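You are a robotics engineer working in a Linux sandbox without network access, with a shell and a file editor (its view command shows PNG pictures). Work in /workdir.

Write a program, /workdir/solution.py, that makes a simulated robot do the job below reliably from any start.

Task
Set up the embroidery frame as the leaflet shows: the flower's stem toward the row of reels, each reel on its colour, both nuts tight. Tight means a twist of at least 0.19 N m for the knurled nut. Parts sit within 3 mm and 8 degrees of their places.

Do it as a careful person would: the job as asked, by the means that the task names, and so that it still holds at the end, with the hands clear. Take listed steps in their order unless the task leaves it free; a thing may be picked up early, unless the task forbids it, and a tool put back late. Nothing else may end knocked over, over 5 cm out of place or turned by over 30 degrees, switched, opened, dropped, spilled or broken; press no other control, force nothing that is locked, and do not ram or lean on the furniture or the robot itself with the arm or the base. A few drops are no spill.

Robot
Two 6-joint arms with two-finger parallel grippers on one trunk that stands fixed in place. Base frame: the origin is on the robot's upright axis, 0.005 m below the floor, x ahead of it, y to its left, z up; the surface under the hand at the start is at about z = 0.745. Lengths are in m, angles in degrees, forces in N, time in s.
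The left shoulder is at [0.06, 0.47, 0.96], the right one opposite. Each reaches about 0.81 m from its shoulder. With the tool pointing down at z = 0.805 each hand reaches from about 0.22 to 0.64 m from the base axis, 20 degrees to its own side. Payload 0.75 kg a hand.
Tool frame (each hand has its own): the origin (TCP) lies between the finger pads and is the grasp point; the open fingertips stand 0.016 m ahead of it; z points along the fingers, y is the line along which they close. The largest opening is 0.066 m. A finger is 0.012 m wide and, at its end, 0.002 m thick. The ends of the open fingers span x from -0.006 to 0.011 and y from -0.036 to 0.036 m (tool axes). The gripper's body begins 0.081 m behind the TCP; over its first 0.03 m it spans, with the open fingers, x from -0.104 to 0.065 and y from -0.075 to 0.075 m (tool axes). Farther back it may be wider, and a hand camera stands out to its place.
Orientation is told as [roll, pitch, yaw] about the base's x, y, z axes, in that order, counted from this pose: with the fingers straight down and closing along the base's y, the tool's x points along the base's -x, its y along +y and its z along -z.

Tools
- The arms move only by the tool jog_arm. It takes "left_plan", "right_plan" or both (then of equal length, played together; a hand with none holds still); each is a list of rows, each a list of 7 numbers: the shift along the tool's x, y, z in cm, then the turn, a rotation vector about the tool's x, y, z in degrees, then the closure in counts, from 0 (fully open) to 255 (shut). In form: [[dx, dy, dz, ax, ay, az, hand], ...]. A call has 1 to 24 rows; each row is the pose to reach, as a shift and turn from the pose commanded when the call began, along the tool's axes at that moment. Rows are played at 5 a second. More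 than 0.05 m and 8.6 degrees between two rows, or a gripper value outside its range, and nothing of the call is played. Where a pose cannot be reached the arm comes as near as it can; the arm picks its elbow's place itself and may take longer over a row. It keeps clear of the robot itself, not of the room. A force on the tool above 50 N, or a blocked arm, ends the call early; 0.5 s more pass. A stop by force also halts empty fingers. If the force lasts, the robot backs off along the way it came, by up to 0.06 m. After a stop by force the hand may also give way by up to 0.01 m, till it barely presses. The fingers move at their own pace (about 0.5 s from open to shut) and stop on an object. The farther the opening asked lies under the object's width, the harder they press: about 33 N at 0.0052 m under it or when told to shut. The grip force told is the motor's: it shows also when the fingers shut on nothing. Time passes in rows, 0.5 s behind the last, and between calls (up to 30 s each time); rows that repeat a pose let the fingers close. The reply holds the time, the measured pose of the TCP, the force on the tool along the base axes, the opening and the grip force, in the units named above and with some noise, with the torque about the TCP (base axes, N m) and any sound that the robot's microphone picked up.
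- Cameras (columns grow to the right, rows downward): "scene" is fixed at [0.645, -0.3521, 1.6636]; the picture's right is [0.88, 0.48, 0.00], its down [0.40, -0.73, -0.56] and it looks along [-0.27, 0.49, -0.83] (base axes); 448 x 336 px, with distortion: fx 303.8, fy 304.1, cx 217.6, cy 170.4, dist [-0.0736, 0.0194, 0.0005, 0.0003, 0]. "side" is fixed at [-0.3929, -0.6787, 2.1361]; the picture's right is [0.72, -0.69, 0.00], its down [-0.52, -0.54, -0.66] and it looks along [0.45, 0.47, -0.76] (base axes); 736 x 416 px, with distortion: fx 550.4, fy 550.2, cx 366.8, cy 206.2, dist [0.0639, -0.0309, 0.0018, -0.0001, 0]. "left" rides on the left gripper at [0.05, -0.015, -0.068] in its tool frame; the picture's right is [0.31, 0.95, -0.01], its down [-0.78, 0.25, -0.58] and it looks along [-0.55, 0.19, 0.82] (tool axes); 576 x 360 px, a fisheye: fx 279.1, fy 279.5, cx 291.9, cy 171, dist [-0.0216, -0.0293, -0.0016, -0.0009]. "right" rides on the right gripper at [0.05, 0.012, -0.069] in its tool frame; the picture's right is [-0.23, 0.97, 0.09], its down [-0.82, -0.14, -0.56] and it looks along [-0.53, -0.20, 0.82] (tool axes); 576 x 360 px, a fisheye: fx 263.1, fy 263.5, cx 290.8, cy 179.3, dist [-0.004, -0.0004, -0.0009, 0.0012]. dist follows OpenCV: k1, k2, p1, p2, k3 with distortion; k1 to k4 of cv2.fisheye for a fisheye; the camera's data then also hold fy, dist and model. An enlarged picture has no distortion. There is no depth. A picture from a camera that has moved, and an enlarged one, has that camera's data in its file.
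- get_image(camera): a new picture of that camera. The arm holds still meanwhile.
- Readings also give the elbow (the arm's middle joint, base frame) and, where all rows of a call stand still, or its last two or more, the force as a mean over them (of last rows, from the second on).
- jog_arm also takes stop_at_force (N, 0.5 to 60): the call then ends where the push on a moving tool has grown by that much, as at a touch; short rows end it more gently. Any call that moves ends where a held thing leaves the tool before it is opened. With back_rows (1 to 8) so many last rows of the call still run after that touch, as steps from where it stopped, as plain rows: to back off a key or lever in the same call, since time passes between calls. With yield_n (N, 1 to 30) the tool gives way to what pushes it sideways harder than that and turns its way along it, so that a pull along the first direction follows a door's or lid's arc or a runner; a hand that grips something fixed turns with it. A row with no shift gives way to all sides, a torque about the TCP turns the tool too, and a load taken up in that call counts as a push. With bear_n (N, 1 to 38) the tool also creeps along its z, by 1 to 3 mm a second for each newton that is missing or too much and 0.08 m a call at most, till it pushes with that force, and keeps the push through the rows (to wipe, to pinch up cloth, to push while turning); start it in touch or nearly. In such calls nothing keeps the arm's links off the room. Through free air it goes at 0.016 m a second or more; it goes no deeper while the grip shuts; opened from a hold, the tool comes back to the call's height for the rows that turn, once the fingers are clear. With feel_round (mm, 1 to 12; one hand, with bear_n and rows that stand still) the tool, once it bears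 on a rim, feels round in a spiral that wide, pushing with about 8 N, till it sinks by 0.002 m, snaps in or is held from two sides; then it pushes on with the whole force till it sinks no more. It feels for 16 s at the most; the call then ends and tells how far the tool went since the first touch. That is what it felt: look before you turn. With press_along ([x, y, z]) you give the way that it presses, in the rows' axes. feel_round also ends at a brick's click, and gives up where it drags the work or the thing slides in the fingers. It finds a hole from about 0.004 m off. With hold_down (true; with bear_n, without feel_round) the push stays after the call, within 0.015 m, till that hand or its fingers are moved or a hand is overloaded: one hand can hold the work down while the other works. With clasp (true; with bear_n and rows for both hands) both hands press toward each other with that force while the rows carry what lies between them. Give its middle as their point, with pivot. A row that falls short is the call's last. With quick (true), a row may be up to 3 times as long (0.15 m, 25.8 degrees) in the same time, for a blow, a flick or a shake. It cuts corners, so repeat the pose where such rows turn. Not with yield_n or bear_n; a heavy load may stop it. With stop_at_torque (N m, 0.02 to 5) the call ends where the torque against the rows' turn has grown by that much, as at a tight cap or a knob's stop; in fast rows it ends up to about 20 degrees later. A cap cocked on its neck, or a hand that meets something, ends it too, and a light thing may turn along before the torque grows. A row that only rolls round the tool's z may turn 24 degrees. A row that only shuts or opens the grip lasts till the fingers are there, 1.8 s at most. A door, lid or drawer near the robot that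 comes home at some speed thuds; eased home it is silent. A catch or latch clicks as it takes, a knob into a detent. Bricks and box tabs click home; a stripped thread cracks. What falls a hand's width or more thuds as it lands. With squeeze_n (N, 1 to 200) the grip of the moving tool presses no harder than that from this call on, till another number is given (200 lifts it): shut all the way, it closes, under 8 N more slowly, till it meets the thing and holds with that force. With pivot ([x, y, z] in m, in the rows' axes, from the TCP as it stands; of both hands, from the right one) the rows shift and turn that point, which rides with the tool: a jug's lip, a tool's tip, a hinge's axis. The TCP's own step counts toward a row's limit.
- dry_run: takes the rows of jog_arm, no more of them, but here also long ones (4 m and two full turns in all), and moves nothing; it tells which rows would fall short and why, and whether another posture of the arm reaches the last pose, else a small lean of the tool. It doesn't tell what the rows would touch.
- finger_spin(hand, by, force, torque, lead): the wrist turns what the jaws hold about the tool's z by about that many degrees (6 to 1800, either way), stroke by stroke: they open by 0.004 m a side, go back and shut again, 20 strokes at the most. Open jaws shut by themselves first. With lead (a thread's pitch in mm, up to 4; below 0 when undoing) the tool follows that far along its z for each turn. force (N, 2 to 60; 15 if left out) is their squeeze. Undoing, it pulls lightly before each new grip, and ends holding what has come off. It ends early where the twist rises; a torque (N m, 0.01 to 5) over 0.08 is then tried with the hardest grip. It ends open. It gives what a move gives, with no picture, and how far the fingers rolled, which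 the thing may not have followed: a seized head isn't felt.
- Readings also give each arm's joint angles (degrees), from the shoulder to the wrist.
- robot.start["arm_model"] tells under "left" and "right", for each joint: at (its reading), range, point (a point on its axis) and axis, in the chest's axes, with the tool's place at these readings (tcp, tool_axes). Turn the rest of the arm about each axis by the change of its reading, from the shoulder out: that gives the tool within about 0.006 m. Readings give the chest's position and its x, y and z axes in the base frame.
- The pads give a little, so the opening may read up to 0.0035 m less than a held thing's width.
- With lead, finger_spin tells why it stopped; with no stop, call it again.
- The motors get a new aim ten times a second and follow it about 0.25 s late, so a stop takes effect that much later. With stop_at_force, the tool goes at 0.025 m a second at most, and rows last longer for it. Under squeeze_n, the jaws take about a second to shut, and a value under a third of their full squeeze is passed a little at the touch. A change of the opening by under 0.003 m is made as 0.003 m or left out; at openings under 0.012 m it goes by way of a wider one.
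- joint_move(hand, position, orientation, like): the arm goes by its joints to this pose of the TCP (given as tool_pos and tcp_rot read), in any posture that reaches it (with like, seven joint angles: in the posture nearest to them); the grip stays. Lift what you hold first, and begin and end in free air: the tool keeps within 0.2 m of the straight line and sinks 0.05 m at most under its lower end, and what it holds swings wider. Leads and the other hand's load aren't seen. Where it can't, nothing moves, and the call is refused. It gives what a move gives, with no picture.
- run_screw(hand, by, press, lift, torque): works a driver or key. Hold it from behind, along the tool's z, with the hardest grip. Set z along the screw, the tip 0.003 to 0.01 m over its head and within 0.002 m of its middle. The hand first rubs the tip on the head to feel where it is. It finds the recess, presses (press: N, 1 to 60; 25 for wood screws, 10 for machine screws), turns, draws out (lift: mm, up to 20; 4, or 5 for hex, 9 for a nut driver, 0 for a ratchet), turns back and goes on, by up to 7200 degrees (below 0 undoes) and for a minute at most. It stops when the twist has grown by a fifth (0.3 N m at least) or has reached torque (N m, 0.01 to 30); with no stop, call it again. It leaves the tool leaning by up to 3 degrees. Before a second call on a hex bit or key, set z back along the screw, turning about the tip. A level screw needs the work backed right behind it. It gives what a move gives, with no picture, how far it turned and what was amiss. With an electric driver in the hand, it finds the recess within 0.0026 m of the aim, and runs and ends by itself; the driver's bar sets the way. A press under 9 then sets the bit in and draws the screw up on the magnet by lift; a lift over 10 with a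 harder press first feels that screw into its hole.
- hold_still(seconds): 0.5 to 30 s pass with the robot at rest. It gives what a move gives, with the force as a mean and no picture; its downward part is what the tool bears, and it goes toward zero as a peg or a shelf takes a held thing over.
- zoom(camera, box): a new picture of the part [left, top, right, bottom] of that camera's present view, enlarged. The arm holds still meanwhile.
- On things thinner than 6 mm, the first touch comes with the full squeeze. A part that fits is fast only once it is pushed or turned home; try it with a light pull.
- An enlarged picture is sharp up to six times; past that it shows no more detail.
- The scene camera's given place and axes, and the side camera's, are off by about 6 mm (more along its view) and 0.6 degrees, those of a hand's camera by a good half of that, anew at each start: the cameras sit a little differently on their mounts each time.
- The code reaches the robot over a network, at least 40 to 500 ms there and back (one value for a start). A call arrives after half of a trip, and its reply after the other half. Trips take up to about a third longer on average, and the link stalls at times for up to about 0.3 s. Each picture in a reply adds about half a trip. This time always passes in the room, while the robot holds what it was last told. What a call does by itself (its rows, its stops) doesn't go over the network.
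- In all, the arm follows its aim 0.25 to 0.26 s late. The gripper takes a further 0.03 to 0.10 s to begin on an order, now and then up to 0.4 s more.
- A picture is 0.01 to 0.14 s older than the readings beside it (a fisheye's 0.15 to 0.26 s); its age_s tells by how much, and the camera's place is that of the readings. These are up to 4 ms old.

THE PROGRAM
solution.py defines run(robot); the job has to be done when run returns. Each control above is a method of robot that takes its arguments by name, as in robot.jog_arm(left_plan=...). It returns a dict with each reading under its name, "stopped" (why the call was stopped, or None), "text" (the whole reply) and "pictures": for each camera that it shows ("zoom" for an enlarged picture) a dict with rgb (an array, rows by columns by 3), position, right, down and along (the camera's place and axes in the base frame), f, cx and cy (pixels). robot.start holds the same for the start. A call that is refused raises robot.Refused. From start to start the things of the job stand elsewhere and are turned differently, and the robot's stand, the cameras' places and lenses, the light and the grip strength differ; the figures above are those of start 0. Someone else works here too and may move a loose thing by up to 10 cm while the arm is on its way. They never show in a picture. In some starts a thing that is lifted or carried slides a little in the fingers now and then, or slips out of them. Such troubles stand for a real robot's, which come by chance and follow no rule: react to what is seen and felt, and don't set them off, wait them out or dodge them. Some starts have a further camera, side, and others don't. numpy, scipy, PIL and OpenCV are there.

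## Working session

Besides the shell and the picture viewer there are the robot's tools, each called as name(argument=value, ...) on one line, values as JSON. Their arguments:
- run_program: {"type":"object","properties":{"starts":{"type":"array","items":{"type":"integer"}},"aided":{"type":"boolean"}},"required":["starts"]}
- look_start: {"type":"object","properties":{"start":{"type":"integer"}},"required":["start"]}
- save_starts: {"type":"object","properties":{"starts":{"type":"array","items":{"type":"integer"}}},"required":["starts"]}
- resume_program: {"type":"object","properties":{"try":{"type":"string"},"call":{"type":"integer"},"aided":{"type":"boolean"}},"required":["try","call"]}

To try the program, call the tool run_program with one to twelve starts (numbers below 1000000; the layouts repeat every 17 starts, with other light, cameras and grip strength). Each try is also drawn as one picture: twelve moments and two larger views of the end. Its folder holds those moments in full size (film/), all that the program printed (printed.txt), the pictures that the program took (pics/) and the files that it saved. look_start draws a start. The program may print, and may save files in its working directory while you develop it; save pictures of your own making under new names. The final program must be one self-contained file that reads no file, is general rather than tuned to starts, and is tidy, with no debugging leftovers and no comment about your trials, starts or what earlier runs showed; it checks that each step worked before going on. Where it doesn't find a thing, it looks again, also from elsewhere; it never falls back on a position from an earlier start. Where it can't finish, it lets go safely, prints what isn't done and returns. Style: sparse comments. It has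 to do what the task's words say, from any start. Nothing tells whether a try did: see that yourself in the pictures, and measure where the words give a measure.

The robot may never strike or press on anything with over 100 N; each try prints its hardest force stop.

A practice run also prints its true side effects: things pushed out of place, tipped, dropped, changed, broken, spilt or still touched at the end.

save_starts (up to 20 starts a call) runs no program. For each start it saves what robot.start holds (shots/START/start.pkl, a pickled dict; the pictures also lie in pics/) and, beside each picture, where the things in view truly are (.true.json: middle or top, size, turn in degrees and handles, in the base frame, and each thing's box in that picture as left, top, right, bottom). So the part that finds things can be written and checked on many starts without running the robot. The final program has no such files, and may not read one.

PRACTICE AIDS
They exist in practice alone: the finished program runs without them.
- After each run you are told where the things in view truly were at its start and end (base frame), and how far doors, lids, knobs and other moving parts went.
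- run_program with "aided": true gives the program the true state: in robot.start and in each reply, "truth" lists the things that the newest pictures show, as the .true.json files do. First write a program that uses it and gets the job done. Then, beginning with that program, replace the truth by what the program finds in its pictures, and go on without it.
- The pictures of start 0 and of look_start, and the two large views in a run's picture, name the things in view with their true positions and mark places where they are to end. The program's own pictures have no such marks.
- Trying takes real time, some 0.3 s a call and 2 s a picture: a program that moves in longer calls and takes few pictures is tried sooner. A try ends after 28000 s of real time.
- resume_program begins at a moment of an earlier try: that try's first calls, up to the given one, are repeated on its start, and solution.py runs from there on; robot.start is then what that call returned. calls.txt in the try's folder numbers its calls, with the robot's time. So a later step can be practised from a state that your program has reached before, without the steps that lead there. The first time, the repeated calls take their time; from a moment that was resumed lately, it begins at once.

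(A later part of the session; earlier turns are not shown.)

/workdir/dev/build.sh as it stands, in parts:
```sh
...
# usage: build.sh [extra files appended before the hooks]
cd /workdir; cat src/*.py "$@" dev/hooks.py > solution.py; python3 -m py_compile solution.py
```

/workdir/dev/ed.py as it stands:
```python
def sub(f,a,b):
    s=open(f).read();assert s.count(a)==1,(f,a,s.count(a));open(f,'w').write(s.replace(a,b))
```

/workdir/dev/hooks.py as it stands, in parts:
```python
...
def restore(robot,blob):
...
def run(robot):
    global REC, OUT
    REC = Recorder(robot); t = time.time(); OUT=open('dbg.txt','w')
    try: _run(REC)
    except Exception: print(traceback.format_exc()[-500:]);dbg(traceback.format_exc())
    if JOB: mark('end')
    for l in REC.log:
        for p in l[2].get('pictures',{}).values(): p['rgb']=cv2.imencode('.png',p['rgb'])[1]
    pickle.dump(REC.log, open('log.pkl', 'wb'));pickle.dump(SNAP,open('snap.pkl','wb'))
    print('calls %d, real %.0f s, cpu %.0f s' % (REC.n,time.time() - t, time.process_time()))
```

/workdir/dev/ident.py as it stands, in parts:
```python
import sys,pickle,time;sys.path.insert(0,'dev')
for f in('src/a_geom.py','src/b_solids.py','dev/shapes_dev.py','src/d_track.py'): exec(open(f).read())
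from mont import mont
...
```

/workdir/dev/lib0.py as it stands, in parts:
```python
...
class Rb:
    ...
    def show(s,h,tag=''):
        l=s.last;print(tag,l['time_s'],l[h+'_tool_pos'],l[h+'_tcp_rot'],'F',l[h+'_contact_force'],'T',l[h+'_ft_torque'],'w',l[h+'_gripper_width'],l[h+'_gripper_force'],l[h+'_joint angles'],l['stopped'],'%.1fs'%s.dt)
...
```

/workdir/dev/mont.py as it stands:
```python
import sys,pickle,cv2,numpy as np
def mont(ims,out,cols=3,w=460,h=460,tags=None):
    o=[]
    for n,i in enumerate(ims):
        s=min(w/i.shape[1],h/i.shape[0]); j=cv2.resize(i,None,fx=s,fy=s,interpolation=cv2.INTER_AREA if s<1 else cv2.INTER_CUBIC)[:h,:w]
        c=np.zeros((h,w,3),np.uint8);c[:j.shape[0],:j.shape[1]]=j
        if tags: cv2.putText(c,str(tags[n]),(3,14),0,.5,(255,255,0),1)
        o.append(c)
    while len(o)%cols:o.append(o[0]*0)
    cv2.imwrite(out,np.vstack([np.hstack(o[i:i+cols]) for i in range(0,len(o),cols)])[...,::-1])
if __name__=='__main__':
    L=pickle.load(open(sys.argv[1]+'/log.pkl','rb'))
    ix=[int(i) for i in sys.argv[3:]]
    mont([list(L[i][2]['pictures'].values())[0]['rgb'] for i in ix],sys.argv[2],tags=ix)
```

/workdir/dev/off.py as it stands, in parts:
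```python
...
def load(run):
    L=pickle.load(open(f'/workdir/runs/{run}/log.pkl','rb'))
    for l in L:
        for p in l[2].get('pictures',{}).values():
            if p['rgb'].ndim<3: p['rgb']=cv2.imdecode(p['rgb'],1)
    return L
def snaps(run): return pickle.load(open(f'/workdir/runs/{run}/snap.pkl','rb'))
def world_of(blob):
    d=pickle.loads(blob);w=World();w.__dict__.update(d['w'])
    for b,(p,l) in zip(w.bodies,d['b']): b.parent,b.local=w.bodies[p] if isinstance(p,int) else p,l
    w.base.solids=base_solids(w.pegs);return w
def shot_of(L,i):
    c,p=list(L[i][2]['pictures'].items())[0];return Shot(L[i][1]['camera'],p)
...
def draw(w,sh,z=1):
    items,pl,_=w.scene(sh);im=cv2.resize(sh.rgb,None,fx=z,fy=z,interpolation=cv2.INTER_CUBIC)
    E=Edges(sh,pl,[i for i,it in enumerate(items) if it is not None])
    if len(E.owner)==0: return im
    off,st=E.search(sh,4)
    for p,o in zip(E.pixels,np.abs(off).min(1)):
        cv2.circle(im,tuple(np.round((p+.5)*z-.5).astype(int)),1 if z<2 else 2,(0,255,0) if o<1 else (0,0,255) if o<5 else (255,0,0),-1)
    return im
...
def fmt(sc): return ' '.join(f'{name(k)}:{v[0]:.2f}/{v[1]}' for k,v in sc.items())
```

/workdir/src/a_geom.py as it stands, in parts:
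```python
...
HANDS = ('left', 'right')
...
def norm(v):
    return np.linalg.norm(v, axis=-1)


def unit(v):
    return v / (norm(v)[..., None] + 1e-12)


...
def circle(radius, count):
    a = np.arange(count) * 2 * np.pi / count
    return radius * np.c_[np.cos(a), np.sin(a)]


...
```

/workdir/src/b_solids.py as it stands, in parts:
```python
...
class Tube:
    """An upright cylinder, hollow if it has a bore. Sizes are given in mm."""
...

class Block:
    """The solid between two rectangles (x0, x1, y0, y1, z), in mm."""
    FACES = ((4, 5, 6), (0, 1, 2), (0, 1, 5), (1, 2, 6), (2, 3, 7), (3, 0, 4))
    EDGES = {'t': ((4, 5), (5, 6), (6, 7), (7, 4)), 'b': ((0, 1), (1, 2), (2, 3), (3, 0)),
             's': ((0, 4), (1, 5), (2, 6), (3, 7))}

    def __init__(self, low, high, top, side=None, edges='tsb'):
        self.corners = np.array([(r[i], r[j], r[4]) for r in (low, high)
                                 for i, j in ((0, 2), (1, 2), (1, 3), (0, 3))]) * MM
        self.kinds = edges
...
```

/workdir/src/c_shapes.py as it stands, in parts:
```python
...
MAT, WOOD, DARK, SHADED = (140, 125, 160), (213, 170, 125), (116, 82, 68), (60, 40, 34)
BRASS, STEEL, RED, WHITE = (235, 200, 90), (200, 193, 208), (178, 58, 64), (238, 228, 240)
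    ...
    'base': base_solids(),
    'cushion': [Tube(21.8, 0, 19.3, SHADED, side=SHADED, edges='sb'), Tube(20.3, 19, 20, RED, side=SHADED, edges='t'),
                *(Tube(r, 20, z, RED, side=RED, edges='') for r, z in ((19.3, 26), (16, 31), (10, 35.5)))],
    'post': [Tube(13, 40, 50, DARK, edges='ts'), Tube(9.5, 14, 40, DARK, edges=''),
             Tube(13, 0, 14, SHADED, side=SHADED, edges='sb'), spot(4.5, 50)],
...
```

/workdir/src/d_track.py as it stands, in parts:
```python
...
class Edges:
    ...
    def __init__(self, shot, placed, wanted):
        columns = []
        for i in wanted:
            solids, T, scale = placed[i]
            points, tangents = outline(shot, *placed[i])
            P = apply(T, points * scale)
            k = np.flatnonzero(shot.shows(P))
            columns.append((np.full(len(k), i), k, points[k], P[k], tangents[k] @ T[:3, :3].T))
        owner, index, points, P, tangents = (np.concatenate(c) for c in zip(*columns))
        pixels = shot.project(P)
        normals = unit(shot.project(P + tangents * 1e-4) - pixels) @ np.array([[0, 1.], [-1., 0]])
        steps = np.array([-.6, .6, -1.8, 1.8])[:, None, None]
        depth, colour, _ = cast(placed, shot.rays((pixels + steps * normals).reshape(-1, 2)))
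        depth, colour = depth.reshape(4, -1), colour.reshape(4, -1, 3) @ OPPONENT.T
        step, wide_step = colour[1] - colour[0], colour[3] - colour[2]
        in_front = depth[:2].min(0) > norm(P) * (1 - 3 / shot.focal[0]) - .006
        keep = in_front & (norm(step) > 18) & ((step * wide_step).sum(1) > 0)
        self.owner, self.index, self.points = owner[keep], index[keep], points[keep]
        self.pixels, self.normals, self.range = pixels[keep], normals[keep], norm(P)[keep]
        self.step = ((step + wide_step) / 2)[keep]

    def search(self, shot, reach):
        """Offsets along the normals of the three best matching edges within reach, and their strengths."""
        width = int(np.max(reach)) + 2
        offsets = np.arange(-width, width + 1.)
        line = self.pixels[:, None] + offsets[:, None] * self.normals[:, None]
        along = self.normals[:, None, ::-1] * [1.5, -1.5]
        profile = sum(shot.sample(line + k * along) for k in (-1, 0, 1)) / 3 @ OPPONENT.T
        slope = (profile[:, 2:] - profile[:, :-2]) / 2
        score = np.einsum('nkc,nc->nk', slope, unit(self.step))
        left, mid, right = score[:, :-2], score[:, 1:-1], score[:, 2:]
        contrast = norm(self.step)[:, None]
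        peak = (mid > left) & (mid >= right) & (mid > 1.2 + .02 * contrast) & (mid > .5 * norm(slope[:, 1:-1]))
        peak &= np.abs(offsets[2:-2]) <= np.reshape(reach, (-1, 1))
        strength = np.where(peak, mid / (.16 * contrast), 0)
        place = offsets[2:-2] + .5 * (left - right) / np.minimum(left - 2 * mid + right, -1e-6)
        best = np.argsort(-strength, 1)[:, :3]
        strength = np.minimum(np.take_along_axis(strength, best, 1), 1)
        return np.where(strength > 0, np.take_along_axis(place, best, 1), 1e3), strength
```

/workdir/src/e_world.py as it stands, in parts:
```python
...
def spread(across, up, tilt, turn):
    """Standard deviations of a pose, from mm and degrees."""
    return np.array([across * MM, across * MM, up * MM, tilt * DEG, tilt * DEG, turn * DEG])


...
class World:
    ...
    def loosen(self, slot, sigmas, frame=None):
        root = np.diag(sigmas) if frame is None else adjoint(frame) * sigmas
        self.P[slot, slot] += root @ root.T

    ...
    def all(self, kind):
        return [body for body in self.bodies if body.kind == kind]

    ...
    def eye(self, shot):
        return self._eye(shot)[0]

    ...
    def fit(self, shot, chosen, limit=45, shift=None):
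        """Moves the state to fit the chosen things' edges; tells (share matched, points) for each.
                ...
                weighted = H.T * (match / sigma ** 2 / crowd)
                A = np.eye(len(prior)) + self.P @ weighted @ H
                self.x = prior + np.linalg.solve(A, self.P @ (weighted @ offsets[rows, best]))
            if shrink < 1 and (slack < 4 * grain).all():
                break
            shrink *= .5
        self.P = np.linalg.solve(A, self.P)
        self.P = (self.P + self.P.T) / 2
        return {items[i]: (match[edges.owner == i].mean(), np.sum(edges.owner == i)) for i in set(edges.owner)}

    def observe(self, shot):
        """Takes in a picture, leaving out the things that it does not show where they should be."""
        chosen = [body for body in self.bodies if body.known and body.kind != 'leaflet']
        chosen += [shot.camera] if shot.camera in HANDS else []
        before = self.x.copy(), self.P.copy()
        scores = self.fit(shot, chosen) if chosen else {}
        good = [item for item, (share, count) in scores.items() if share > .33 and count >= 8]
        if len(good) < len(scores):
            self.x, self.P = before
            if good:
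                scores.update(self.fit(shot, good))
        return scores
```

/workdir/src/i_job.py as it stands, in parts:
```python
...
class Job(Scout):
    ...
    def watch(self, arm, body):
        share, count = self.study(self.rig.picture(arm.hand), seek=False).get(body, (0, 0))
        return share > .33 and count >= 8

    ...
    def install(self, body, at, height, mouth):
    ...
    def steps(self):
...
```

run_program(starts=[10,0], aided=true)

```text
start 10: the program ran to its end; ended at 289 s after 134 calls; force stops 0; side effects: hf cushion is still touched; picture: runs/010_start10/film.png
truly, at the start (base frame, m): hoop frame base middle [0.394, -0.106, 0.802], turned -90.0 degrees; frame post middle [0.39, -0.446, 0.771], turned -83.0 degrees; frame post middle [0.265, -0.34, 0.771], turned -64.0 degrees; hoop cradle middle [0.306, 0.207, 0.756], turned -78.0 degrees; hooped flower embroidery middle [0.52, -0.36, 0.754], turned -46.0 degrees; clamp ring middle [0.543, 0.224, 0.751], turned 48.0 degrees; yellow floss reel middle [0.545, -0.117, 0.765], turned 1.0 degrees; green floss reel middle [0.35, -0.276, 0.765], turned 51.0 degrees; pink floss reel middle [0.384, -0.337, 0.765], turned 27.0 degrees; pincushion middle [0.402, -0.278, 0.764], turned 87.0 degrees; knurled nut middle [0.387, -0.514, 0.754], turned -93.0 degrees; knurled nut middle [0.455, -0.492, 0.754], turned 178.0 degrees; pencil cup middle [0.68, 0.132, 0.794], turned -178.0 degrees; embroidery frame leaflet middle [0.695, -0.174, 0.879], turned -86.0 degrees
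truly, at the end (base frame, m): hoop frame base middle [0.394, -0.106, 0.802], turned -90.0 degrees; frame post middle [0.39, -0.446, 0.771], turned -83.0 degrees; frame post middle [0.265, -0.34, 0.771], turned -64.0 degrees; hoop cradle middle [0.306, 0.207, 0.756], turned -78.0 degrees; hooped flower embroidery middle [0.52, -0.36, 0.754], turned -46.0 degrees; clamp ring middle [0.543, 0.224, 0.751], turned 48.0 degrees; yellow floss reel middle [0.321, -0.008, 0.788], turned -28.0 degrees; green floss reel middle [0.322, -0.052, 0.788], turned 111.0 degrees; pink floss reel middle [0.321, -0.095, 0.788], turned 27.0 degrees; pincushion middle [0.326, -0.179, 0.814], turned 87.0 degrees; knurled nut middle [0.387, -0.514, 0.754], turned -93.0 degrees; knurled nut middle [0.455, -0.492, 0.754], turned 178.0 degrees; embroidery frame leaflet middle [0.695, -0.174, 0.879], turned -86.0 degrees; bead box middle [0.264, 0.634, 0.766], turned -78.0 degrees; chalk box middle [0.373, 0.642, 0.755], turned -170.0 degrees; mailer leaflet middle [0.638, 0.591, 0.879], turned -86.0 degrees
truly, parts that move: pink mailer right inner wall turns from 90 (shut) to 0 (open) degrees: 0 at the start, 0 to 0 on the way, 0 at the end
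mouth - height) * MM * world.scale * direct)
    ~~~~~~~~~~^^^^^^^^^^^^^^^^^^^^^^^^^^^^^^^^^^^^^^^^^^^^^^^^^^^^^^^^^^^^^^^^^^^^^^^^^^^^^^^^^^^^^^^^^
  File "solution.py", line 1554, in g
    r=f(*a,**k)
  File "solution.py", line 1445, in place
    self.check_hold(arm, body)
    ~~~~~~~~~~~~~~~^^^^^^^^^^^
  File "solution.py", line 1421, in check_hold
    raise Trouble(f'the {body.kind} is not in the fingers as it should be')
<run_path>.Trouble: the cushion is not in the fingers as it should be

calls 134, real 192 s, cpu 22 s

start 0: the program ran to its end; ended at 261 s after 115 calls; force stops 0; side effects: hf pink is still touched; picture: runs/010_start0/film.png
truly, at the start (base frame, m): hoop frame base middle [0.461, 0.186, 0.799], turned -85.0 degrees; frame post middle [0.381, -0.148, 0.768], turned -134.0 degrees; frame post middle [0.34, -0.019, 0.768], turned -80.0 degrees; hoop cradle middle [0.336, 0.49, 0.754], turned -85.0 degrees; hooped flower embroidery middle [0.515, -0.099, 0.752], turned -62.0 degrees; clamp ring middle [0.679, 0.453, 0.75], turned -81.0 degrees; yellow floss reel middle [0.332, 0.045, 0.763], turned 160.0 degrees; green floss reel middle [0.284, -0.124, 0.763], turned -112.0 degrees; pink floss reel middle [0.404, -0.199, 0.763], turned -35.0 degrees; pincushion middle [0.497, -0.205, 0.762], turned -62.0 degrees; knurled nut middle [0.302, -0.197, 0.752], turned 152.0 degrees; knurled nut middle [0.438, -0.239, 0.752], turned -72.0 degrees; embroidery frame leaflet middle [0.715, 0.094, 0.877], turned -93.0 degrees
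truly, at the end (base frame, m): hoop frame base middle [0.461, 0.186, 0.799], turned -85.0 degrees; frame post middle [0.381, -0.148, 0.768], turned -134.0 degrees; frame post middle [0.34, -0.019, 0.768], turned -80.0 degrees; hoop cradle middle [0.336, 0.49, 0.754], turned -85.0 degrees; hooped flower embroidery middle [0.515, -0.099, 0.752], turned -62.0 degrees; clamp ring middle [0.679, 0.453, 0.75], turned -81.0 degrees; yellow floss reel middle [0.382, 0.274, 0.785], turned -179.0 degrees; green floss reel middle [0.385, 0.231, 0.785], turned -121.0 degrees; pink floss reel middle [0.269, 0.031, 0.793], turned -19.0 degrees; pincushion middle [0.497, -0.205, 0.762], turned -62.0 degrees; knurled nut middle [0.302, -0.197, 0.752], turned 152.0 degrees; knurled nut middle [0.438, -0.239, 0.752], turned -72.0 degrees; blank card middle [0.342, -0.542, 0.758], turned -85.0 degrees; grey thread cone middle [0.627, -0.367, 0.803], turned -111.0 degrees; embroidery frame leaflet middle [0.715, 0.094, 0.877], turned -93.0 degrees
.install(*s)
                          ~~~~~~~~~~~^^^^
  File "solution.py", line 1554, in g
    r=f(*a,**k)
  File "solution.py", line 1488, in install
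    self.pick(body, carry)
    ~~~~~~~~~^^^^^^^^^^^^^
  File "solution.py", line 1416, in pick
    self.check_hold(arm, body)
    ~~~~~~~~~~~~~~~^^^^^^^^^^^
  File "solution.py", line 1421, in check_hold
    raise Trouble(f'the {body.kind} is not in the fingers as it should be')
<run_path>.Trouble: the pink is not in the fingers as it should be

calls 115, real 165 s, cpu 18 s
```

```bash
cd /workdir && sed -n '/MARK install/,$p' runs/010_start10/dbg.txt | cut -c1-230 | sed 's/ true \[.*\]//' | awk 'NR<42 || /MARK install cush/{p=1} /MARK install green/{p=0} p' | head -90
```

```text
[42 117s] === MARK install yellow
[42 117s] carry yellow right cost 0.7 tilt 9 True [0.321, -0.007, 0.769]
[44 126s]     moved left 28 miss [-0.3 -0.9  1.   0.1  0.1  0. ] F [1.7, -0.4, -5.9]
[46 133s]     moved right 28 miss [-1.7  2.4 -0.7 -0.1  0.   0.3] F [2.5, 0.5, 3.1]
[47 135s]   grip right 35.6 -> 36.0 0.1
[48 135s]   see right  base:0.92/33 yell:0.63/72 righ:0.70/42
[49 137s]     moved right 2 miss [ 2.1 -1.7  0.5 -0.  -0.2 -0.2] F [4.1, 2.9, 3.9]
[49 137s]     nudge [-2.2  1.7 -0.5  0.1  0.2  0.2]
[50 138s]     moved right 1 miss [ 0.5  0.2  0.6  0.2  0.  -0.1] F [8.3, 5.8, -1.3]
[51 140s]     moved right 5 miss [-0.8 -0.4 -1.4  0.   0.  -0. ] F [-1.1, -1.3, 3.6]
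[52 142s]   grip right 0.0 -> 22.7 32.8
[53 144s]     moved right 6 miss [ 0.6  0.6  2.3  0.3 -0.2 -0.2] F [10.6, 7.4, -5.0]
[54 144s]   see right  base:0.94/42 yell:0.64/96 righ:0.74/28 | yellow err [-0.5 -0.1  0.3] tilt 0.5/0 doubt 0.59
[54 144s] place yellow
[55 147s]     moved right 7 miss [-2.  -1.9 -0.4 -0.1  0.1 -0.2] F [0.2, -0.2, -5.6]
[56 152s]     moved right 19 miss [ 1.1  4.8  0.8  0.4 -0.2  0. ] F [1.7, 3.1, 4.6]
[57 152s]   see right  base:0.71/456 crad:0.81/184 hoop:0.67/62 cush:0.34/18 pink:0.58/7 gree:0.72/10 yell:0.57/76 righ:0.69/27 | yellow err [-0.9 -0.8  0.2] tilt 0.5/0 doubt 0.39
[57 152s] enter
[58 154s]     moved right 4 miss [ 1.6  0.5  0.3 -0.1  0.  -0.2] F [1.5, 3.7, 3.4]
[59 154s]   see right  base:0.70/484 crad:0.83/165 hoop:0.66/58 cush:0.31/19 pink:0.55/5 gree:0.72/6 yell:0.63/68 righ:0.62/27 | yellow err [-0.5 -0.3  1.1] tilt 0.6/0 doubt 0.38
[59 154s]     nudge [-1.7 -0.3 -0.1  0.1 -0.   0.2]
[60 156s]     moved right 1 miss [-0.5  0.5  0.7  0.2  0.1 -0.1] F [7.0, 14.3, -4.6]
[60 156s]     nudge [ 0.6 -0.7 -0.8 -0.2 -0.5  0.4]
[61 157s]     moved right 1 miss [ 0.2 -0.7 -0.1 -0.1 -0.   0. ] F [-3.1, -5.5, 2.1]
[61 157s]     nudge [-0.3  0.7  0.1  0.2 -0.3 -0.3]
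[62 159s]     moved right 1 miss [-0.8 -0.  -0.2  0.   0.2  0.1] F [0.6, 1.7, -1.9]
[62 159s]     nudge [ 1.1  0.3  0.4 -0.2 -0.7  1.6]
[63 160s]     moved right 1 miss [-0.5 -0.9 -0.6 -0.3  0.1  0.2] F [-6.9, -12.5, -0.2]
[63 160s]     nudge [ 0.5  1.1  0.6  0.2 -0.5  0.5]
[64 161s]     moved right 1 miss [-0.4 -0.8 -0.6 -0.1  0.1  0. ] F [-7.2, -13.2, 0.8]
[64 161s]     nudge [ 0.4  0.9  0.6  0.2 -0.5  0.5]
[65 162s]     moved right 1 miss [ 0.7  0.7  2.2 -0.1 -0.   0. ] F [-3.8, -6.3, -2.1]
[65 162s]     nudge [-0.8 -0.7 -2.5  0.1 -0.4  0.7]
[66 163s]     moved right 1 miss [-0.1 -1.  -1.1 -0.3  0.1 -0.2] F [-0.4, -1.5, 4.4]
[67 165s]     moved right 5 miss [ 0.3  1.6  1.6  0.5 -0.2  0.1] F [0.9, 2.6, 4.9]
[67 165s] entered
[68 168s]     moved right 8 miss [-0.5  0.4  1.7 -0.1  0.2  0.1] F [2.5, 3.5, 6.9]
[69 170s]   grip right 34.6 -> 34.6 0.1
[70 173s]     moved right 8 miss [-1.  -1.6 -1.9 -0.8  0.4 -0.3] F [0.8, -1.3, -6.8]
[71 173s]   see right  base:0.69/480 crad:0.84/107 hoop:0.67/50 cush:0.33/20 pink:0.63/8 gree:0.84/18 yell:0.73/40 righ:0.78/41
[71 173s] placed yellow err [-0.2 -0.5  0.2] tilt 0.4/0
[118 259s] === MARK install cushion
[118 259s] carry cushion right cost 0.3 tilt -0 True [0.324, -0.177, 0.769]
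[119 262s]     moved right 4 miss [-1.2  0.9  0.6 -0.   0.   0.2] F [0.0, -1.4, -6.2]
[120 266s]     moved right 17 miss [ 2.2  0.2  0.4  0.  -0.2 -0.3] F [3.1, 1.4, 4.4]
[121 268s]   grip right 54.7 -> 54.3 0.1
[122 268s]   see right  base:0.45/177 hoop:0.71/110 cush:0.33/48 post:0.87/10 nut:0.30/11 righ:0.64/46
[123 270s]     moved right 2 miss [ 0.8  1.4 -0.7 -0.1  0.1  0.1] F [1.3, 1.1, 4.0]
[124 272s]     moved right 6 miss [-0.2 -0.6  0.1  0.2  0.1  0.1] F [2.4, 0.7, 3.7]
[124 272s]     nudge [ 0.2  0.5 -1.1 -0.1 -0.1 -0.1]
[125 274s]     moved right 1 miss [ 0.7  0.7 -0.9  0.2 -0.2 -0. ] F [2.3, 0.7, 2.3]
[125 274s]     nudge [-0.8 -0.7  1.  -0.5  0.2 -0. ]
[126 275s]     moved right 1 miss [ 1.   0.   2.8 -0.  -0.4  0.2] F [8.2, 4.0, -7.2]
[126 275s]     nudge [-1.1  0.  -2.8 -0.3  0.4 -0.3]
[127 276s]     moved right 1 miss [-0.9  0.6  0.6  0.   0.2 -0.3] F [-0.5, -1.0, 2.6]
[127 276s]     nudge [ 1.3 -0.4 -0.7 -0.3 -0.3  0.4]
[128 277s]     moved right 1 miss [-0.   0.7  0.1  0.2 -0.   0.1] F [-0.1, 1.2, 3.8]
[129 279s]   grip right 0.0 -> 40.6 33.1
[130 282s]     moved right 6 miss [-1.8 -0.8 -1.4 -0.1  0.3  0.1] F [-1.4, -0.5, -7.0]
[131 282s]   see right  base:0.34/158 hoop:0.80/47 cush:0.47/68 post:0.79/7 righ:0.50/34 | cushion err [ 0.  -0.7 -0.7] tilt 0.8/0 doubt 0.40
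[131 282s] place cushion
[132 285s]     moved right 7 miss [-2.8  0.2 -1.8 -0.3  0.4  0.4] F [-0.5, -0.2, -7.2]
[133 288s]     moved right 13 miss [ 1.8 -0.8 -0.6 -0.   0.1 -0.1] F [1.0, 2.8, 3.9]
[134 288s]   see right  base:0.57/296 hoop:0.83/41 cush:0.32/68 righ:0.75/34 | cushion err [ 0.5 -0.3 -0.1] tilt 0.1/1 doubt 1.69
[134 288s] TROUBLE the cushion is not in the fingers as it should be
[134 288s] Traceback (most recent call last):
  File "solution.py", line 1592, in run
    try: _run(REC)
         ~~~~^^^^^
  File "solution.py", line 1507, in run
    for s in job.steps(): job.install(*s)
                          ~~~~~~~~~~~^^^^
  File "solution.py", line 1554, in g
    r=f(*a,**k)
  File "solution.py", line 1489, in install
    self.place(self.arms[carry.hand], body, parent, seat, (mouth - height) * MM * world.scale * direct)
    ~~~~~~~~~~^^^^^^^^^^^^^^^^^^^^^^^^^^^^^^^^^^^^^^^^^^^^^^^^^^^^^^^^^^^^^^^^^^^^^^^^^^^^^^^^^^^^^^^^^
  File "solution.py", line 1554, in g
    r=f(*a,**k)
  File "solution.py", line 1445, in place
    self.check_hold(arm, body)
    ~~~~~~~~~~~~~~~^^^^^^^^^^^
  File "solution.py", line 1421, in check_hold
    raise Trouble(f'the {body.kind} is not in the fingers as it should be')
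<run_path>.Trouble: the cushion is not in the fingers as it should be

[134 288s] === MARK end
```

```bash
cd /workdir && cat > dev/show.py <<'E'
# usage: show.py run idx... [-raw] [-z]
exec(open('/workdir/dev/off.py').read())
ims=[];tags=[]
for a in sys.argv[1:]:
    if a[0]=='-': continue
    if '_' in a: run=a;L=load(run);S=snaps(run);continue
    i=int(a);w=world_of(S['pic',i]);sh=shot_of(L,i)
    if '-pre' not in sys.argv: print(i,fmt(w.observe(sh)))
    ims.append(cv2.resize(sh.rgb,None,fx=2,fy=2) if '-raw' in sys.argv else draw(w,sh,2));tags.append(f'{run} {i}')
    if '-c' in sys.argv and sh.model=='fisheye': ims[-1]=ims[-1][100:560,250:900]
c=2 if len(ims)<=4 else 3
mont(ims,'/workdir/pics/show.png',c,1500//c,(1060 if '-c' in sys.argv else 940)//c,tags)
E
export OMP_NUM_THREADS=1 OPENBLAS_NUM_THREADS=1; grep -n "see right\|see left\|grip\|carry" runs/010_start0/dbg.txt | tail -22 | cut -c1-220| sed 's/ true \[.*\]//'; python3 dev/show.py -c 010_start10 122 134 010_start0 115
```

```text
84:[64 154s]   grip left 0.0 -> 21.5 32.8
86:[66 156s]   see left  hoop:0.74/118 gree:0.75/96 post:0.93/7 post:0.81/14 nut:0.95/1 left:0.93/36 | green err [-0.1  0.2  0.4] tilt 0.1/0 doubt 0.70
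90:[69 165s]   see left  base:0.82/240 hoop:0.64/102 cush:0.44/13 pink:0.44/9 gree:0.81/78 yell:0.88/3 nut:0.15/8 left:0.93/38 | green err [ 0.5 -0.5  0.9] tilt 0.3/0 doubt 0.37
93:[71 168s]   see left  base:0.77/251 hoop:0.61/101 cush:0.43/13 pink:0.45/7 gree:0.76/78 yell:0.88/8 nut:0.07/11 left:0.94/38 | green err [-0.2 -0.2  0.4] tilt 0.6/1 doubt 0.39
102:[77 178s]   grip left 33.5 -> 33.4 0.1
104:[79 181s]   see left  base:0.79/335 hoop:0.63/123 cush:0.38/13 pink:0.61/15 gree:0.69/50 yell:0.81/4 post:0.44/19 nut:0.13/8 left:0.93/51
107:[79 181s] carry pink right cost 0.1 tilt -0 False [0.27, 0.03, 0.745]
110:[82 192s]   grip left 66.0 -> 65.5 0.2
112:[84 199s]   grip right 35.0 -> 35.0 0.2
113:[85 199s]   see right  base:0.46/61 hoop:0.80/95 cush:0.59/35 pink:0.72/62 post:0.66/10 nut:0.79/34 nut:0.78/36 righ:0.71/42
116:[88 204s]   grip right 0.0 -> 21.7 32.6
118:[90 207s]   see right  base:0.52/33 hoop:0.81/78 cush:0.63/30 pink:0.68/86 nut:0.79/34 nut:0.79/37 righ:0.81/35 | pink err [ 0.6 -0.8  0.4] tilt 0.3/0 doubt 0.63
122:[93 216s]   see right  base:0.48/97 hoop:0.73/7 pink:0.59/86 yell:0.04/5 post:0.88/69 righ:0.77/35 | pink err [-0.3 -1.   1.1] tilt 0.4/0 doubt 0.50
124:[95 220s]   grip right 33.7 -> 33.6 0.0
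126:[97 223s]   see right  base:0.50/119 crad:0.79/45 hoop:0.86/42 pink:0.70/51 gree:0.37/19 yell:0.68/21 post:0.86/57 righ:0.96/42
128:[97 223s] carry pink left cost 0.3 tilt -0 True [0.39, 0.189, 0.767]
131:[101 236s]   grip right 66.0 -> 65.5 0.1
133:[104 245s]   grip left 35.0 -> 34.6 0.0
134:[105 245s]   see left  base:0.76/119 pink:0.45/67 post:0.35/22 nut:0.58/23 left:0.97/51
147:[113 258s]   grip left 0.0 -> 21.7 33.1
149:[115 260s]   see left  base:0.71/118 pink:0.30/93 nut:0.51/23 left:0.96/35 | pink err [ 0.7 -0.6  0.4] tilt 0.3/0 doubt 1.92
161:    self.pick(body, carry)
122 base:0.45/177 hoop:0.71/110 cushion:0.33/48 post:0.87/10 nut:0.30/11 right:0.64/46
134 base:0.57/296 hoop:0.83/41 cushion:0.32/68 right:0.75/34
115 base:0.71/118 pink:0.30/93 nut:0.51/23 left:0.96/35
```

View /workdir/pics/show.png

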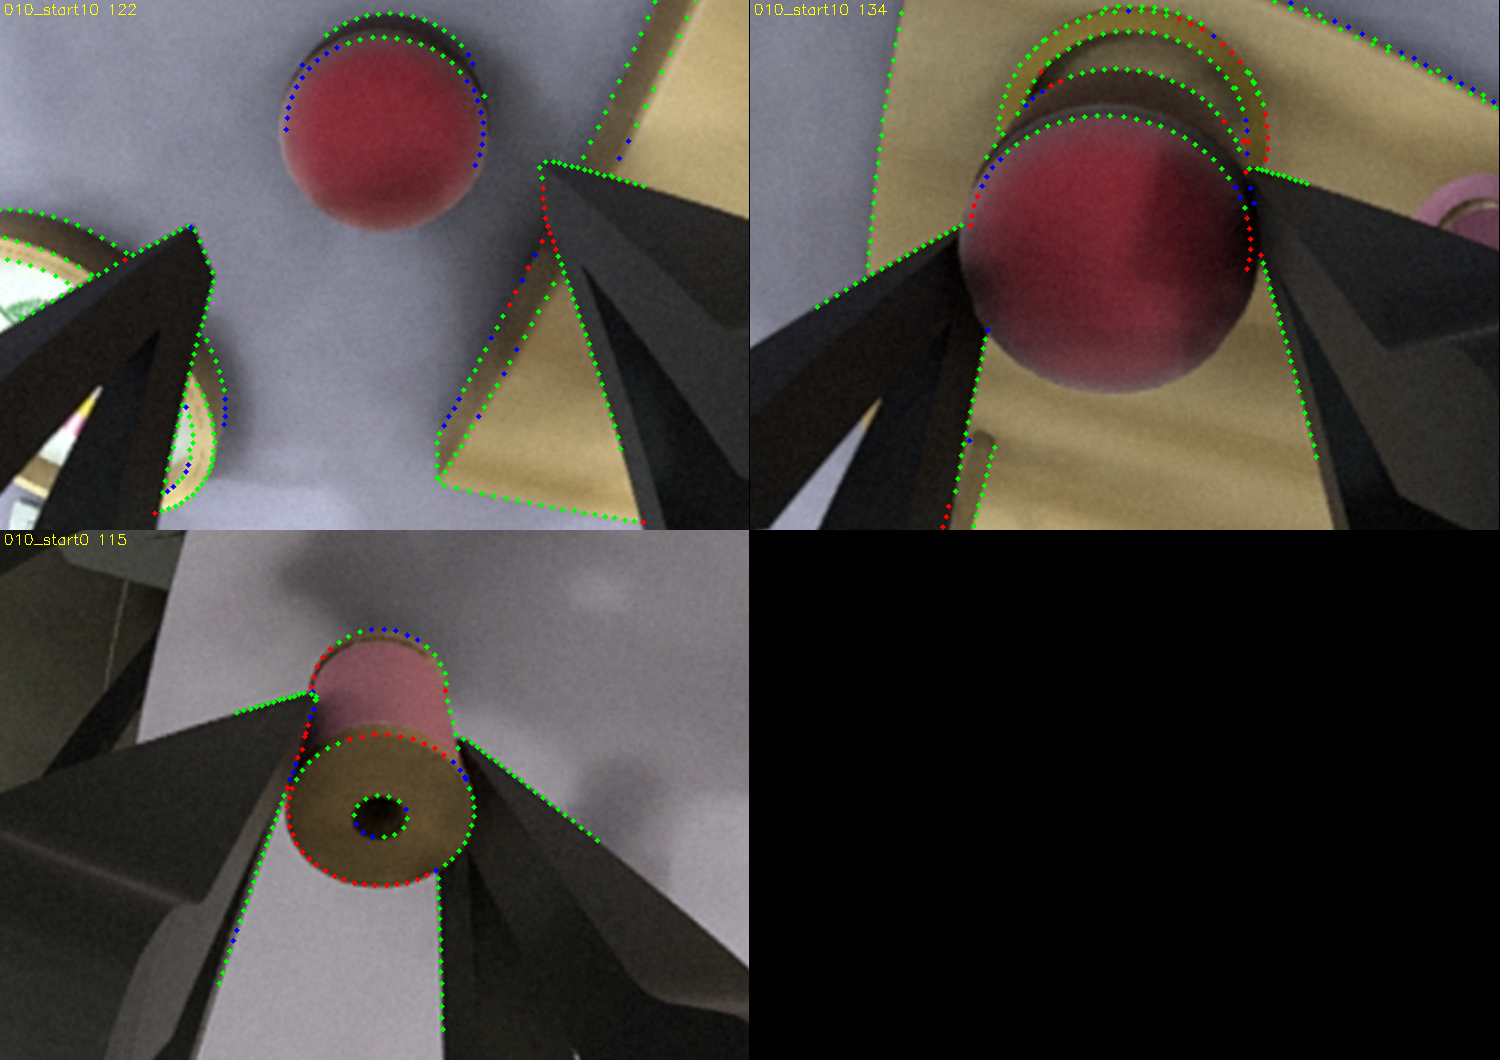

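```bash
cd /workdir && python3 - <<'E'
import sys;sys.path.insert(0,'dev')
from ed import sub
sub('src/b_solids.py','''class Block:
''','''class Dome(Tube):
    """The spheroid within a cylinder."""

    def _rounded(self, eye):
        axes = np.array([self.radius, self.radius, (self.z1 - self.z0) / 2])
        return axes, (eye - self.middle) / axes

    def hit(self, eye, d):
        axes, o = self._rounded(eye)
        a, b = ((d / axes) ** 2).sum(1), d / axes @ o
        square = b * b - a * (o @ o - 1)
        return np.where((square > 0) & (b < 0), (-b - np.sqrt(np.abs(square))) / a, np.inf), square > 0

    def edges(self, eye, spacing):
        axes, o = self._rounded(eye)
        across = np.linalg.svd(o[None])[2][1:]
        ring = circle(1, int(np.clip(2 * np.pi * self.radius / spacing, 10, 110)))
        yield ((o / (o @ o) + ring @ across * np.sqrt(abs(1 - 1 / (o @ o)))) * axes,
               unit(ring[:, ::-1] * [-1, 1] @ across * axes))


class Block:
''')
sub('src/c_shapes.py','''    'cushion': [Tube(21.8, 0, 19.3, SHADED, side=SHADED, edges='sb'), Tube(20.3, 19, 20, RED, side=SHADED, edges='t'),
                *(Tube(r, 20, z, RED, side=RED, edges='') for r, z in ((19.3, 26), (16, 31), (10, 35.5)))],
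''','''    'cushion': [Tube(21.8, 0, 19.3, SHADED, side=SHADED, edges='sb'), Dome(21, 3.6, 36.4, RED)],
''')
sub('src/d_track.py','''        self.step = ((step + wide_step) / 2)[keep]
''','''        before, after = (colour[:2, keep] + colour[2:, keep]) / 2
        # Either side of an edge may lie in shadow.
        self.steps = np.array([after - before, .45 * after - before, after - .45 * before])
''')
sub('src/d_track.py','''        score = np.einsum('nkc,nc->nk', slope, unit(self.step))
        left, mid, right = score[:, :-2], score[:, 1:-1], score[:, 2:]
        contrast = norm(self.step)[:, None]
''','''        score = np.einsum('nkc,hnc->hnk', slope, unit(self.steps))
        left, mid, right = score[..., :-2], score[..., 1:-1], score[..., 2:]
        contrast = np.maximum(norm(self.steps), 18)[..., None]
''')
sub('src/d_track.py','''        strength = np.where(peak, mid / (.16 * contrast), 0)
        place = offsets[2:-2] + .5 * (left - right) / np.minimum(left - 2 * mid + right, -1e-6)
        best = np.argsort(-strength, 1)[:, :3]
        strength = np.minimum(np.take_along_axis(strength, best, 1), 1)
''','''        peak[1:] &= mid[1:] > .85 * norm(slope[:, 1:-1])
        strength = peak * np.minimum(mid / (.16 * contrast), 1 + .01 * mid / contrast) * [[[1]], [[.8]], [[.8]]]
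        place = offsets[2:-2] + .5 * (left - right) / np.minimum(left - 2 * mid + right, -1e-6)
        place, strength = np.take_along_axis(place, strength.argmax(0)[None], 0)[0], strength.max(0)
        best = np.argsort(-strength, 1)[:, :3]
        strength = np.take_along_axis(strength, best, 1)
''')
E
cat > dev/fit_dims.py <<'E'
exec(open('/workdir/dev/off.py').read())
from scipy.optimize import minimize
def tune(kind,make,p0,pics,step=.6,iters=60):
    data=[]
    for run,ix in pics.items():
        L=load(run);S=snaps(run)
        for i in ix: data.append((S['pic',i],shot_of(L,i)))
    def cost(p,show=False):
        t=[]
        for blob,sh in data:
            w=world_of(blob)
            bs=[b for b in w.all(kind) if b.known]
            for b in w.bodies:
                if b in bs: b.solids=make(p);w.loosen(b.slot,spread(.7,.3*(b.parent is not None),0,0))
                elif b is not w.base: b.local=None
            r=w.fit(sh,bs+[sh.camera],8);t.append(max(r.get(b,(0,0))[::-1] for b in bs)[1])
        if show: print(np.round(p,2),np.round(t,2))
        return -np.mean(t)
    p0=np.array(p0,float);cost(p0,1)
    r=minimize(cost,p0,method='Nelder-Mead',options=dict(maxfev=iters,initial_simplex=np.vstack([p0,p0+np.eye(len(p0))*step])));cost(r.x,1)
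E
export OMP_NUM_THREADS=1 OPENBLAS_NUM_THREADS=1; time python3 - <<'E'
exec(open('/workdir/dev/fit_dims.py').read())
tune('cushion',lambda p:[Tube(p[0],0,p[1],SHADED,side=SHADED,edges='sb'),Dome(p[2],p[3],p[4],RED)],[21.8,19.3,21,3.6,36.4],{'010_start10':[57,122,131,134,73,117],'010_start0':[85,90,69]},1,120)
E
```

```text
Traceback (most recent call last):
  File "<stdin>", line 2, in <module>
  File "<string>", line 7, in tune
KeyError: ('pic', 73)

real	0m0.440s
user	0m0.378s
sys	0m0.036s
```

```bash
cd /workdir && sed -i 's/yield ((o \/ (o @ o) + ring/yield (self.middle + (o \/ (o @ o) + ring/' src/b_solids.py && export OMP_NUM_THREADS=1 OPENBLAS_NUM_THREADS=1; time python3 - <<'E'
exec(open('/workdir/dev/fit_dims.py').read())
print([k[1] for k in snaps('010_start10') if k[0]=='pic'])
tune('cushion',lambda p:[Tube(p[0],0,p[1],SHADED,side=SHADED,edges='sb'),Dome(p[2],p[3],p[4],RED)],[21.8,19.3,21,3.6,36.4],{'010_start10':[57,122,131,134,118,75],'010_start0':[85,90,69]},1,120)
E
```

```text
[7, 8, 10, 12, 14, 16, 20, 22, 24, 26, 28, 30, 32, 34, 36, 38, 42, 48, 54, 57, 59, 71, 75, 82, 85, 87, 97, 101, 107, 110, 112, 118, 122, 131, 134]
[21.8 19.3 21.   3.6 36.4] [0.53 0.44 0.54 0.44 0.7  0.53 0.78 0.79 0.37]
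[21.75 21.57 21.07  2.97 35.12] [0.79 0.49 0.5  0.4  0.77 0.45 0.88 0.89 0.54]
real	0m20.159s
user	0m20.096s
sys	0m0.060s
```

```bash
cd /workdir && sed -i "s/Tube(21.8, 0, 19.3, SHADED, side=SHADED, edges='sb'), Dome(21, 3.6, 36.4, RED)/Tube(21.8, 0, 20.5, SHADED, side=SHADED), Dome(21, 3.4, 35.6, RED)/" src/c_shapes.py && export OMP_NUM_THREADS=1 OPENBLAS_NUM_THREADS=1; python3 dev/show.py -c 010_start10 122 134 131 010_start0 115
```

```text
122 base:0.55/178 hoop:0.75/110 cushion:0.37/86 post:0.88/10 nut:0.38/11 right:0.71/46
134 base:0.59/296 hoop:0.87/41 cushion:0.37/113 right:0.81/34
131 base:0.47/157 hoop:0.80/48 cushion:0.44/112 post:0.80/7 right:0.64/33
115 base:0.72/118 pink:0.63/93 nut:0.51/23 left:0.96/35
```

View /workdir/pics/show.png

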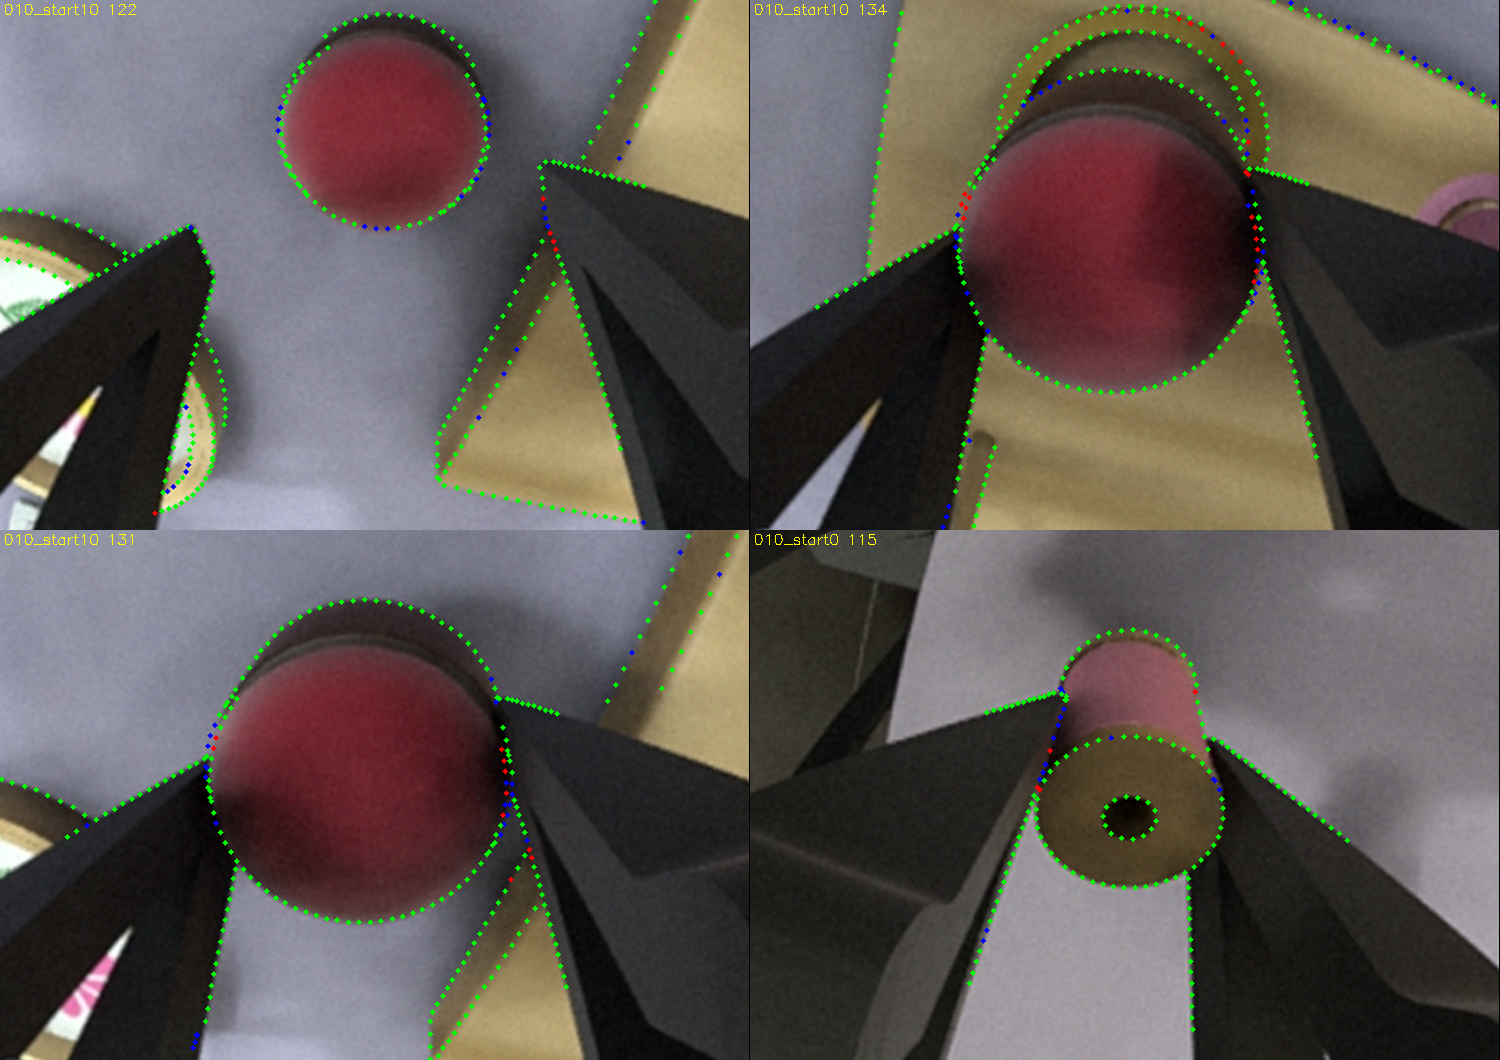

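```bash
cd /workdir && python3 - <<'E'
import sys;sys.path.insert(0,'dev')
from ed import sub
sub('src/c_shapes.py',"Tube(21.8, 0, 20.5, SHADED, side=SHADED), Dome","Tube(21.8, 0, 20, SHADED, side=SHADED, edges='sb'), Dome")
sub('src/e_world.py',"""        return {items[i]: (match[""","""        match = match / np.clip(strength[rows, best], .5, 1)
        return {items[i]: (match[""")
sub('src/e_world.py',"if share > .33 and count >= 8]","if share > .38 and count >= 8]")
sub('src/i_job.py',"return share > .33 and count >= 8","return share > .38 and count >= 8")
sub('dev/hooks.py',"print(traceback.format_exc()[-500:])","print(traceback.format_exc()[-150:])")
sub('dev/hooks.py',"""+f" true {t['centre']}\"""","")
E
export OMP_NUM_THREADS=1 OPENBLAS_NUM_THREADS=1; python3 dev/show.py -c 010_start10 122 134 131 010_start0 115;  python3 dev/find_test.py 009_start2 009_start10 009_start11 009_start12 | tail -1
cat > dev/x_res.py <<'E'
def resume(robot):
    import glob
    for f in sorted(glob.glob('/workdir/runs/*/snap.pkl'))[::-1]:
        if f.split('/')[-2] in RES:
            run=f.split('/')[-2];n=RES[run]
            L=pickle.load(open(f.replace('snap','log'),'rb'))
            ref=[l[2] for l in L[:n+1] if 'left_tool_pos' in l[2]][-1]
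            mine=robot.start if 'left_tool_pos' in robot.start else robot._r.hold_still(seconds=.5)
            if max(norm(np.subtract(ref[h+'_tool_pos'],mine[h+'_tool_pos'])) for h in HANDS)<.0006:
                return restore(robot,pickle.load(open(f,'rb'))['mark',n])
    raise Exception('no snapshot')
E
cat > dev/x_1.py <<'E'
RES={'010_start10':118,'010_start0':79}
def run(robot):
    job=resume(robot)
    for s in list(job.steps()):
        if s[0].parent is not job.world.base: job.install(*s)
E
dev/build.sh dev/x_res.py dev/x_1.py; sed -n 116,120p runs/010_start10/calls.txt | cut -c1-100
```

```text
122 base:0.67/178 hoop:0.79/110 cushion:0.64/65 post:0.87/10 nut:0.48/11 right:0.79/46
134 base:0.65/296 hoop:0.88/41 cushion:0.58/93 right:0.88/34
131 base:0.61/157 hoop:0.82/48 cushion:0.64/92 post:0.80/7 right:0.74/35
115 base:0.74/118 pink:0.78/93 nut:0.57/23 left:0.96/35
64 76
116 256.4 s jog_arm
117 259.1 s jog_arm
118 259.4 s get_image
119 261.9 s jog_arm
120 266.3 s jog_arm
```

resume_program(try="010_start10", call=118, aided=true)

```text
start 10: the program ran to its end; ended at 599 s after 188 calls; force stops 0; side effects: none; picture: runs/011_start10/film.png
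truly, at the start (base frame, m): hoop frame base middle [0.394, -0.106, 0.802], turned -90.0 degrees; frame post middle [0.39, -0.446, 0.771], turned -83.0 degrees; frame post middle [0.265, -0.34, 0.771], turned -64.0 degrees; hoop cradle middle [0.306, 0.207, 0.756], turned -78.0 degrees; hooped flower embroidery middle [0.52, -0.36, 0.754], turned -46.0 degrees; clamp ring middle [0.543, 0.224, 0.751], turned 48.0 degrees; yellow floss reel middle [0.545, -0.117, 0.765], turned 1.0 degrees; green floss reel middle [0.35, -0.276, 0.765], turned 51.0 degrees; pink floss reel middle [0.384, -0.337, 0.765], turned 27.0 degrees; pincushion middle [0.402, -0.278, 0.764], turned 87.0 degrees; knurled nut middle [0.387, -0.514, 0.754], turned -93.0 degrees; knurled nut middle [0.455, -0.492, 0.754], turned 178.0 degrees; pencil cup middle [0.68, 0.132, 0.794], turned -178.0 degrees; embroidery frame leaflet middle [0.695, -0.174, 0.879], turned -86.0 degrees
truly, at the end (base frame, m): hoop frame base middle [0.395, -0.105, 0.802], turned -90.0 degrees; frame post middle [0.427, -0.018, 0.794], turned -80.0 degrees; frame post middle [0.425, -0.193, 0.794], turned -66.0 degrees; hoop cradle middle [0.427, -0.106, 0.828], turned 90.0 degrees; hooped flower embroidery middle [0.428, -0.106, 0.83], turned -90.0 degrees; clamp ring middle [0.427, -0.105, 0.843], turned 90.0 degrees; yellow floss reel middle [0.322, -0.007, 0.788], turned -28.0 degrees; green floss reel middle [0.322, -0.051, 0.788], turned 111.0 degrees; pink floss reel middle [0.322, -0.094, 0.788], turned 27.0 degrees; pincushion middle [0.325, -0.177, 0.787], turned 86.0 degrees; knurled nut middle [0.387, -0.514, 0.754], turned -93.0 degrees; knurled nut middle [0.455, -0.492, 0.754], turned 178.0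 degrees; embroidery frame leaflet middle [0.695, -0.174, 0.879], turned -86.0 degrees; pencil cup middle [0.68, 0.132, 0.794], turned -178.0 degrees
truly, parts that move: pink mailer right inner wall turns from 90 (shut) to 0 (open) degrees: 0 at the start, 0 to 0 on the way, 0 at the end
calls 188, real 265 s, cpu 9 s
```

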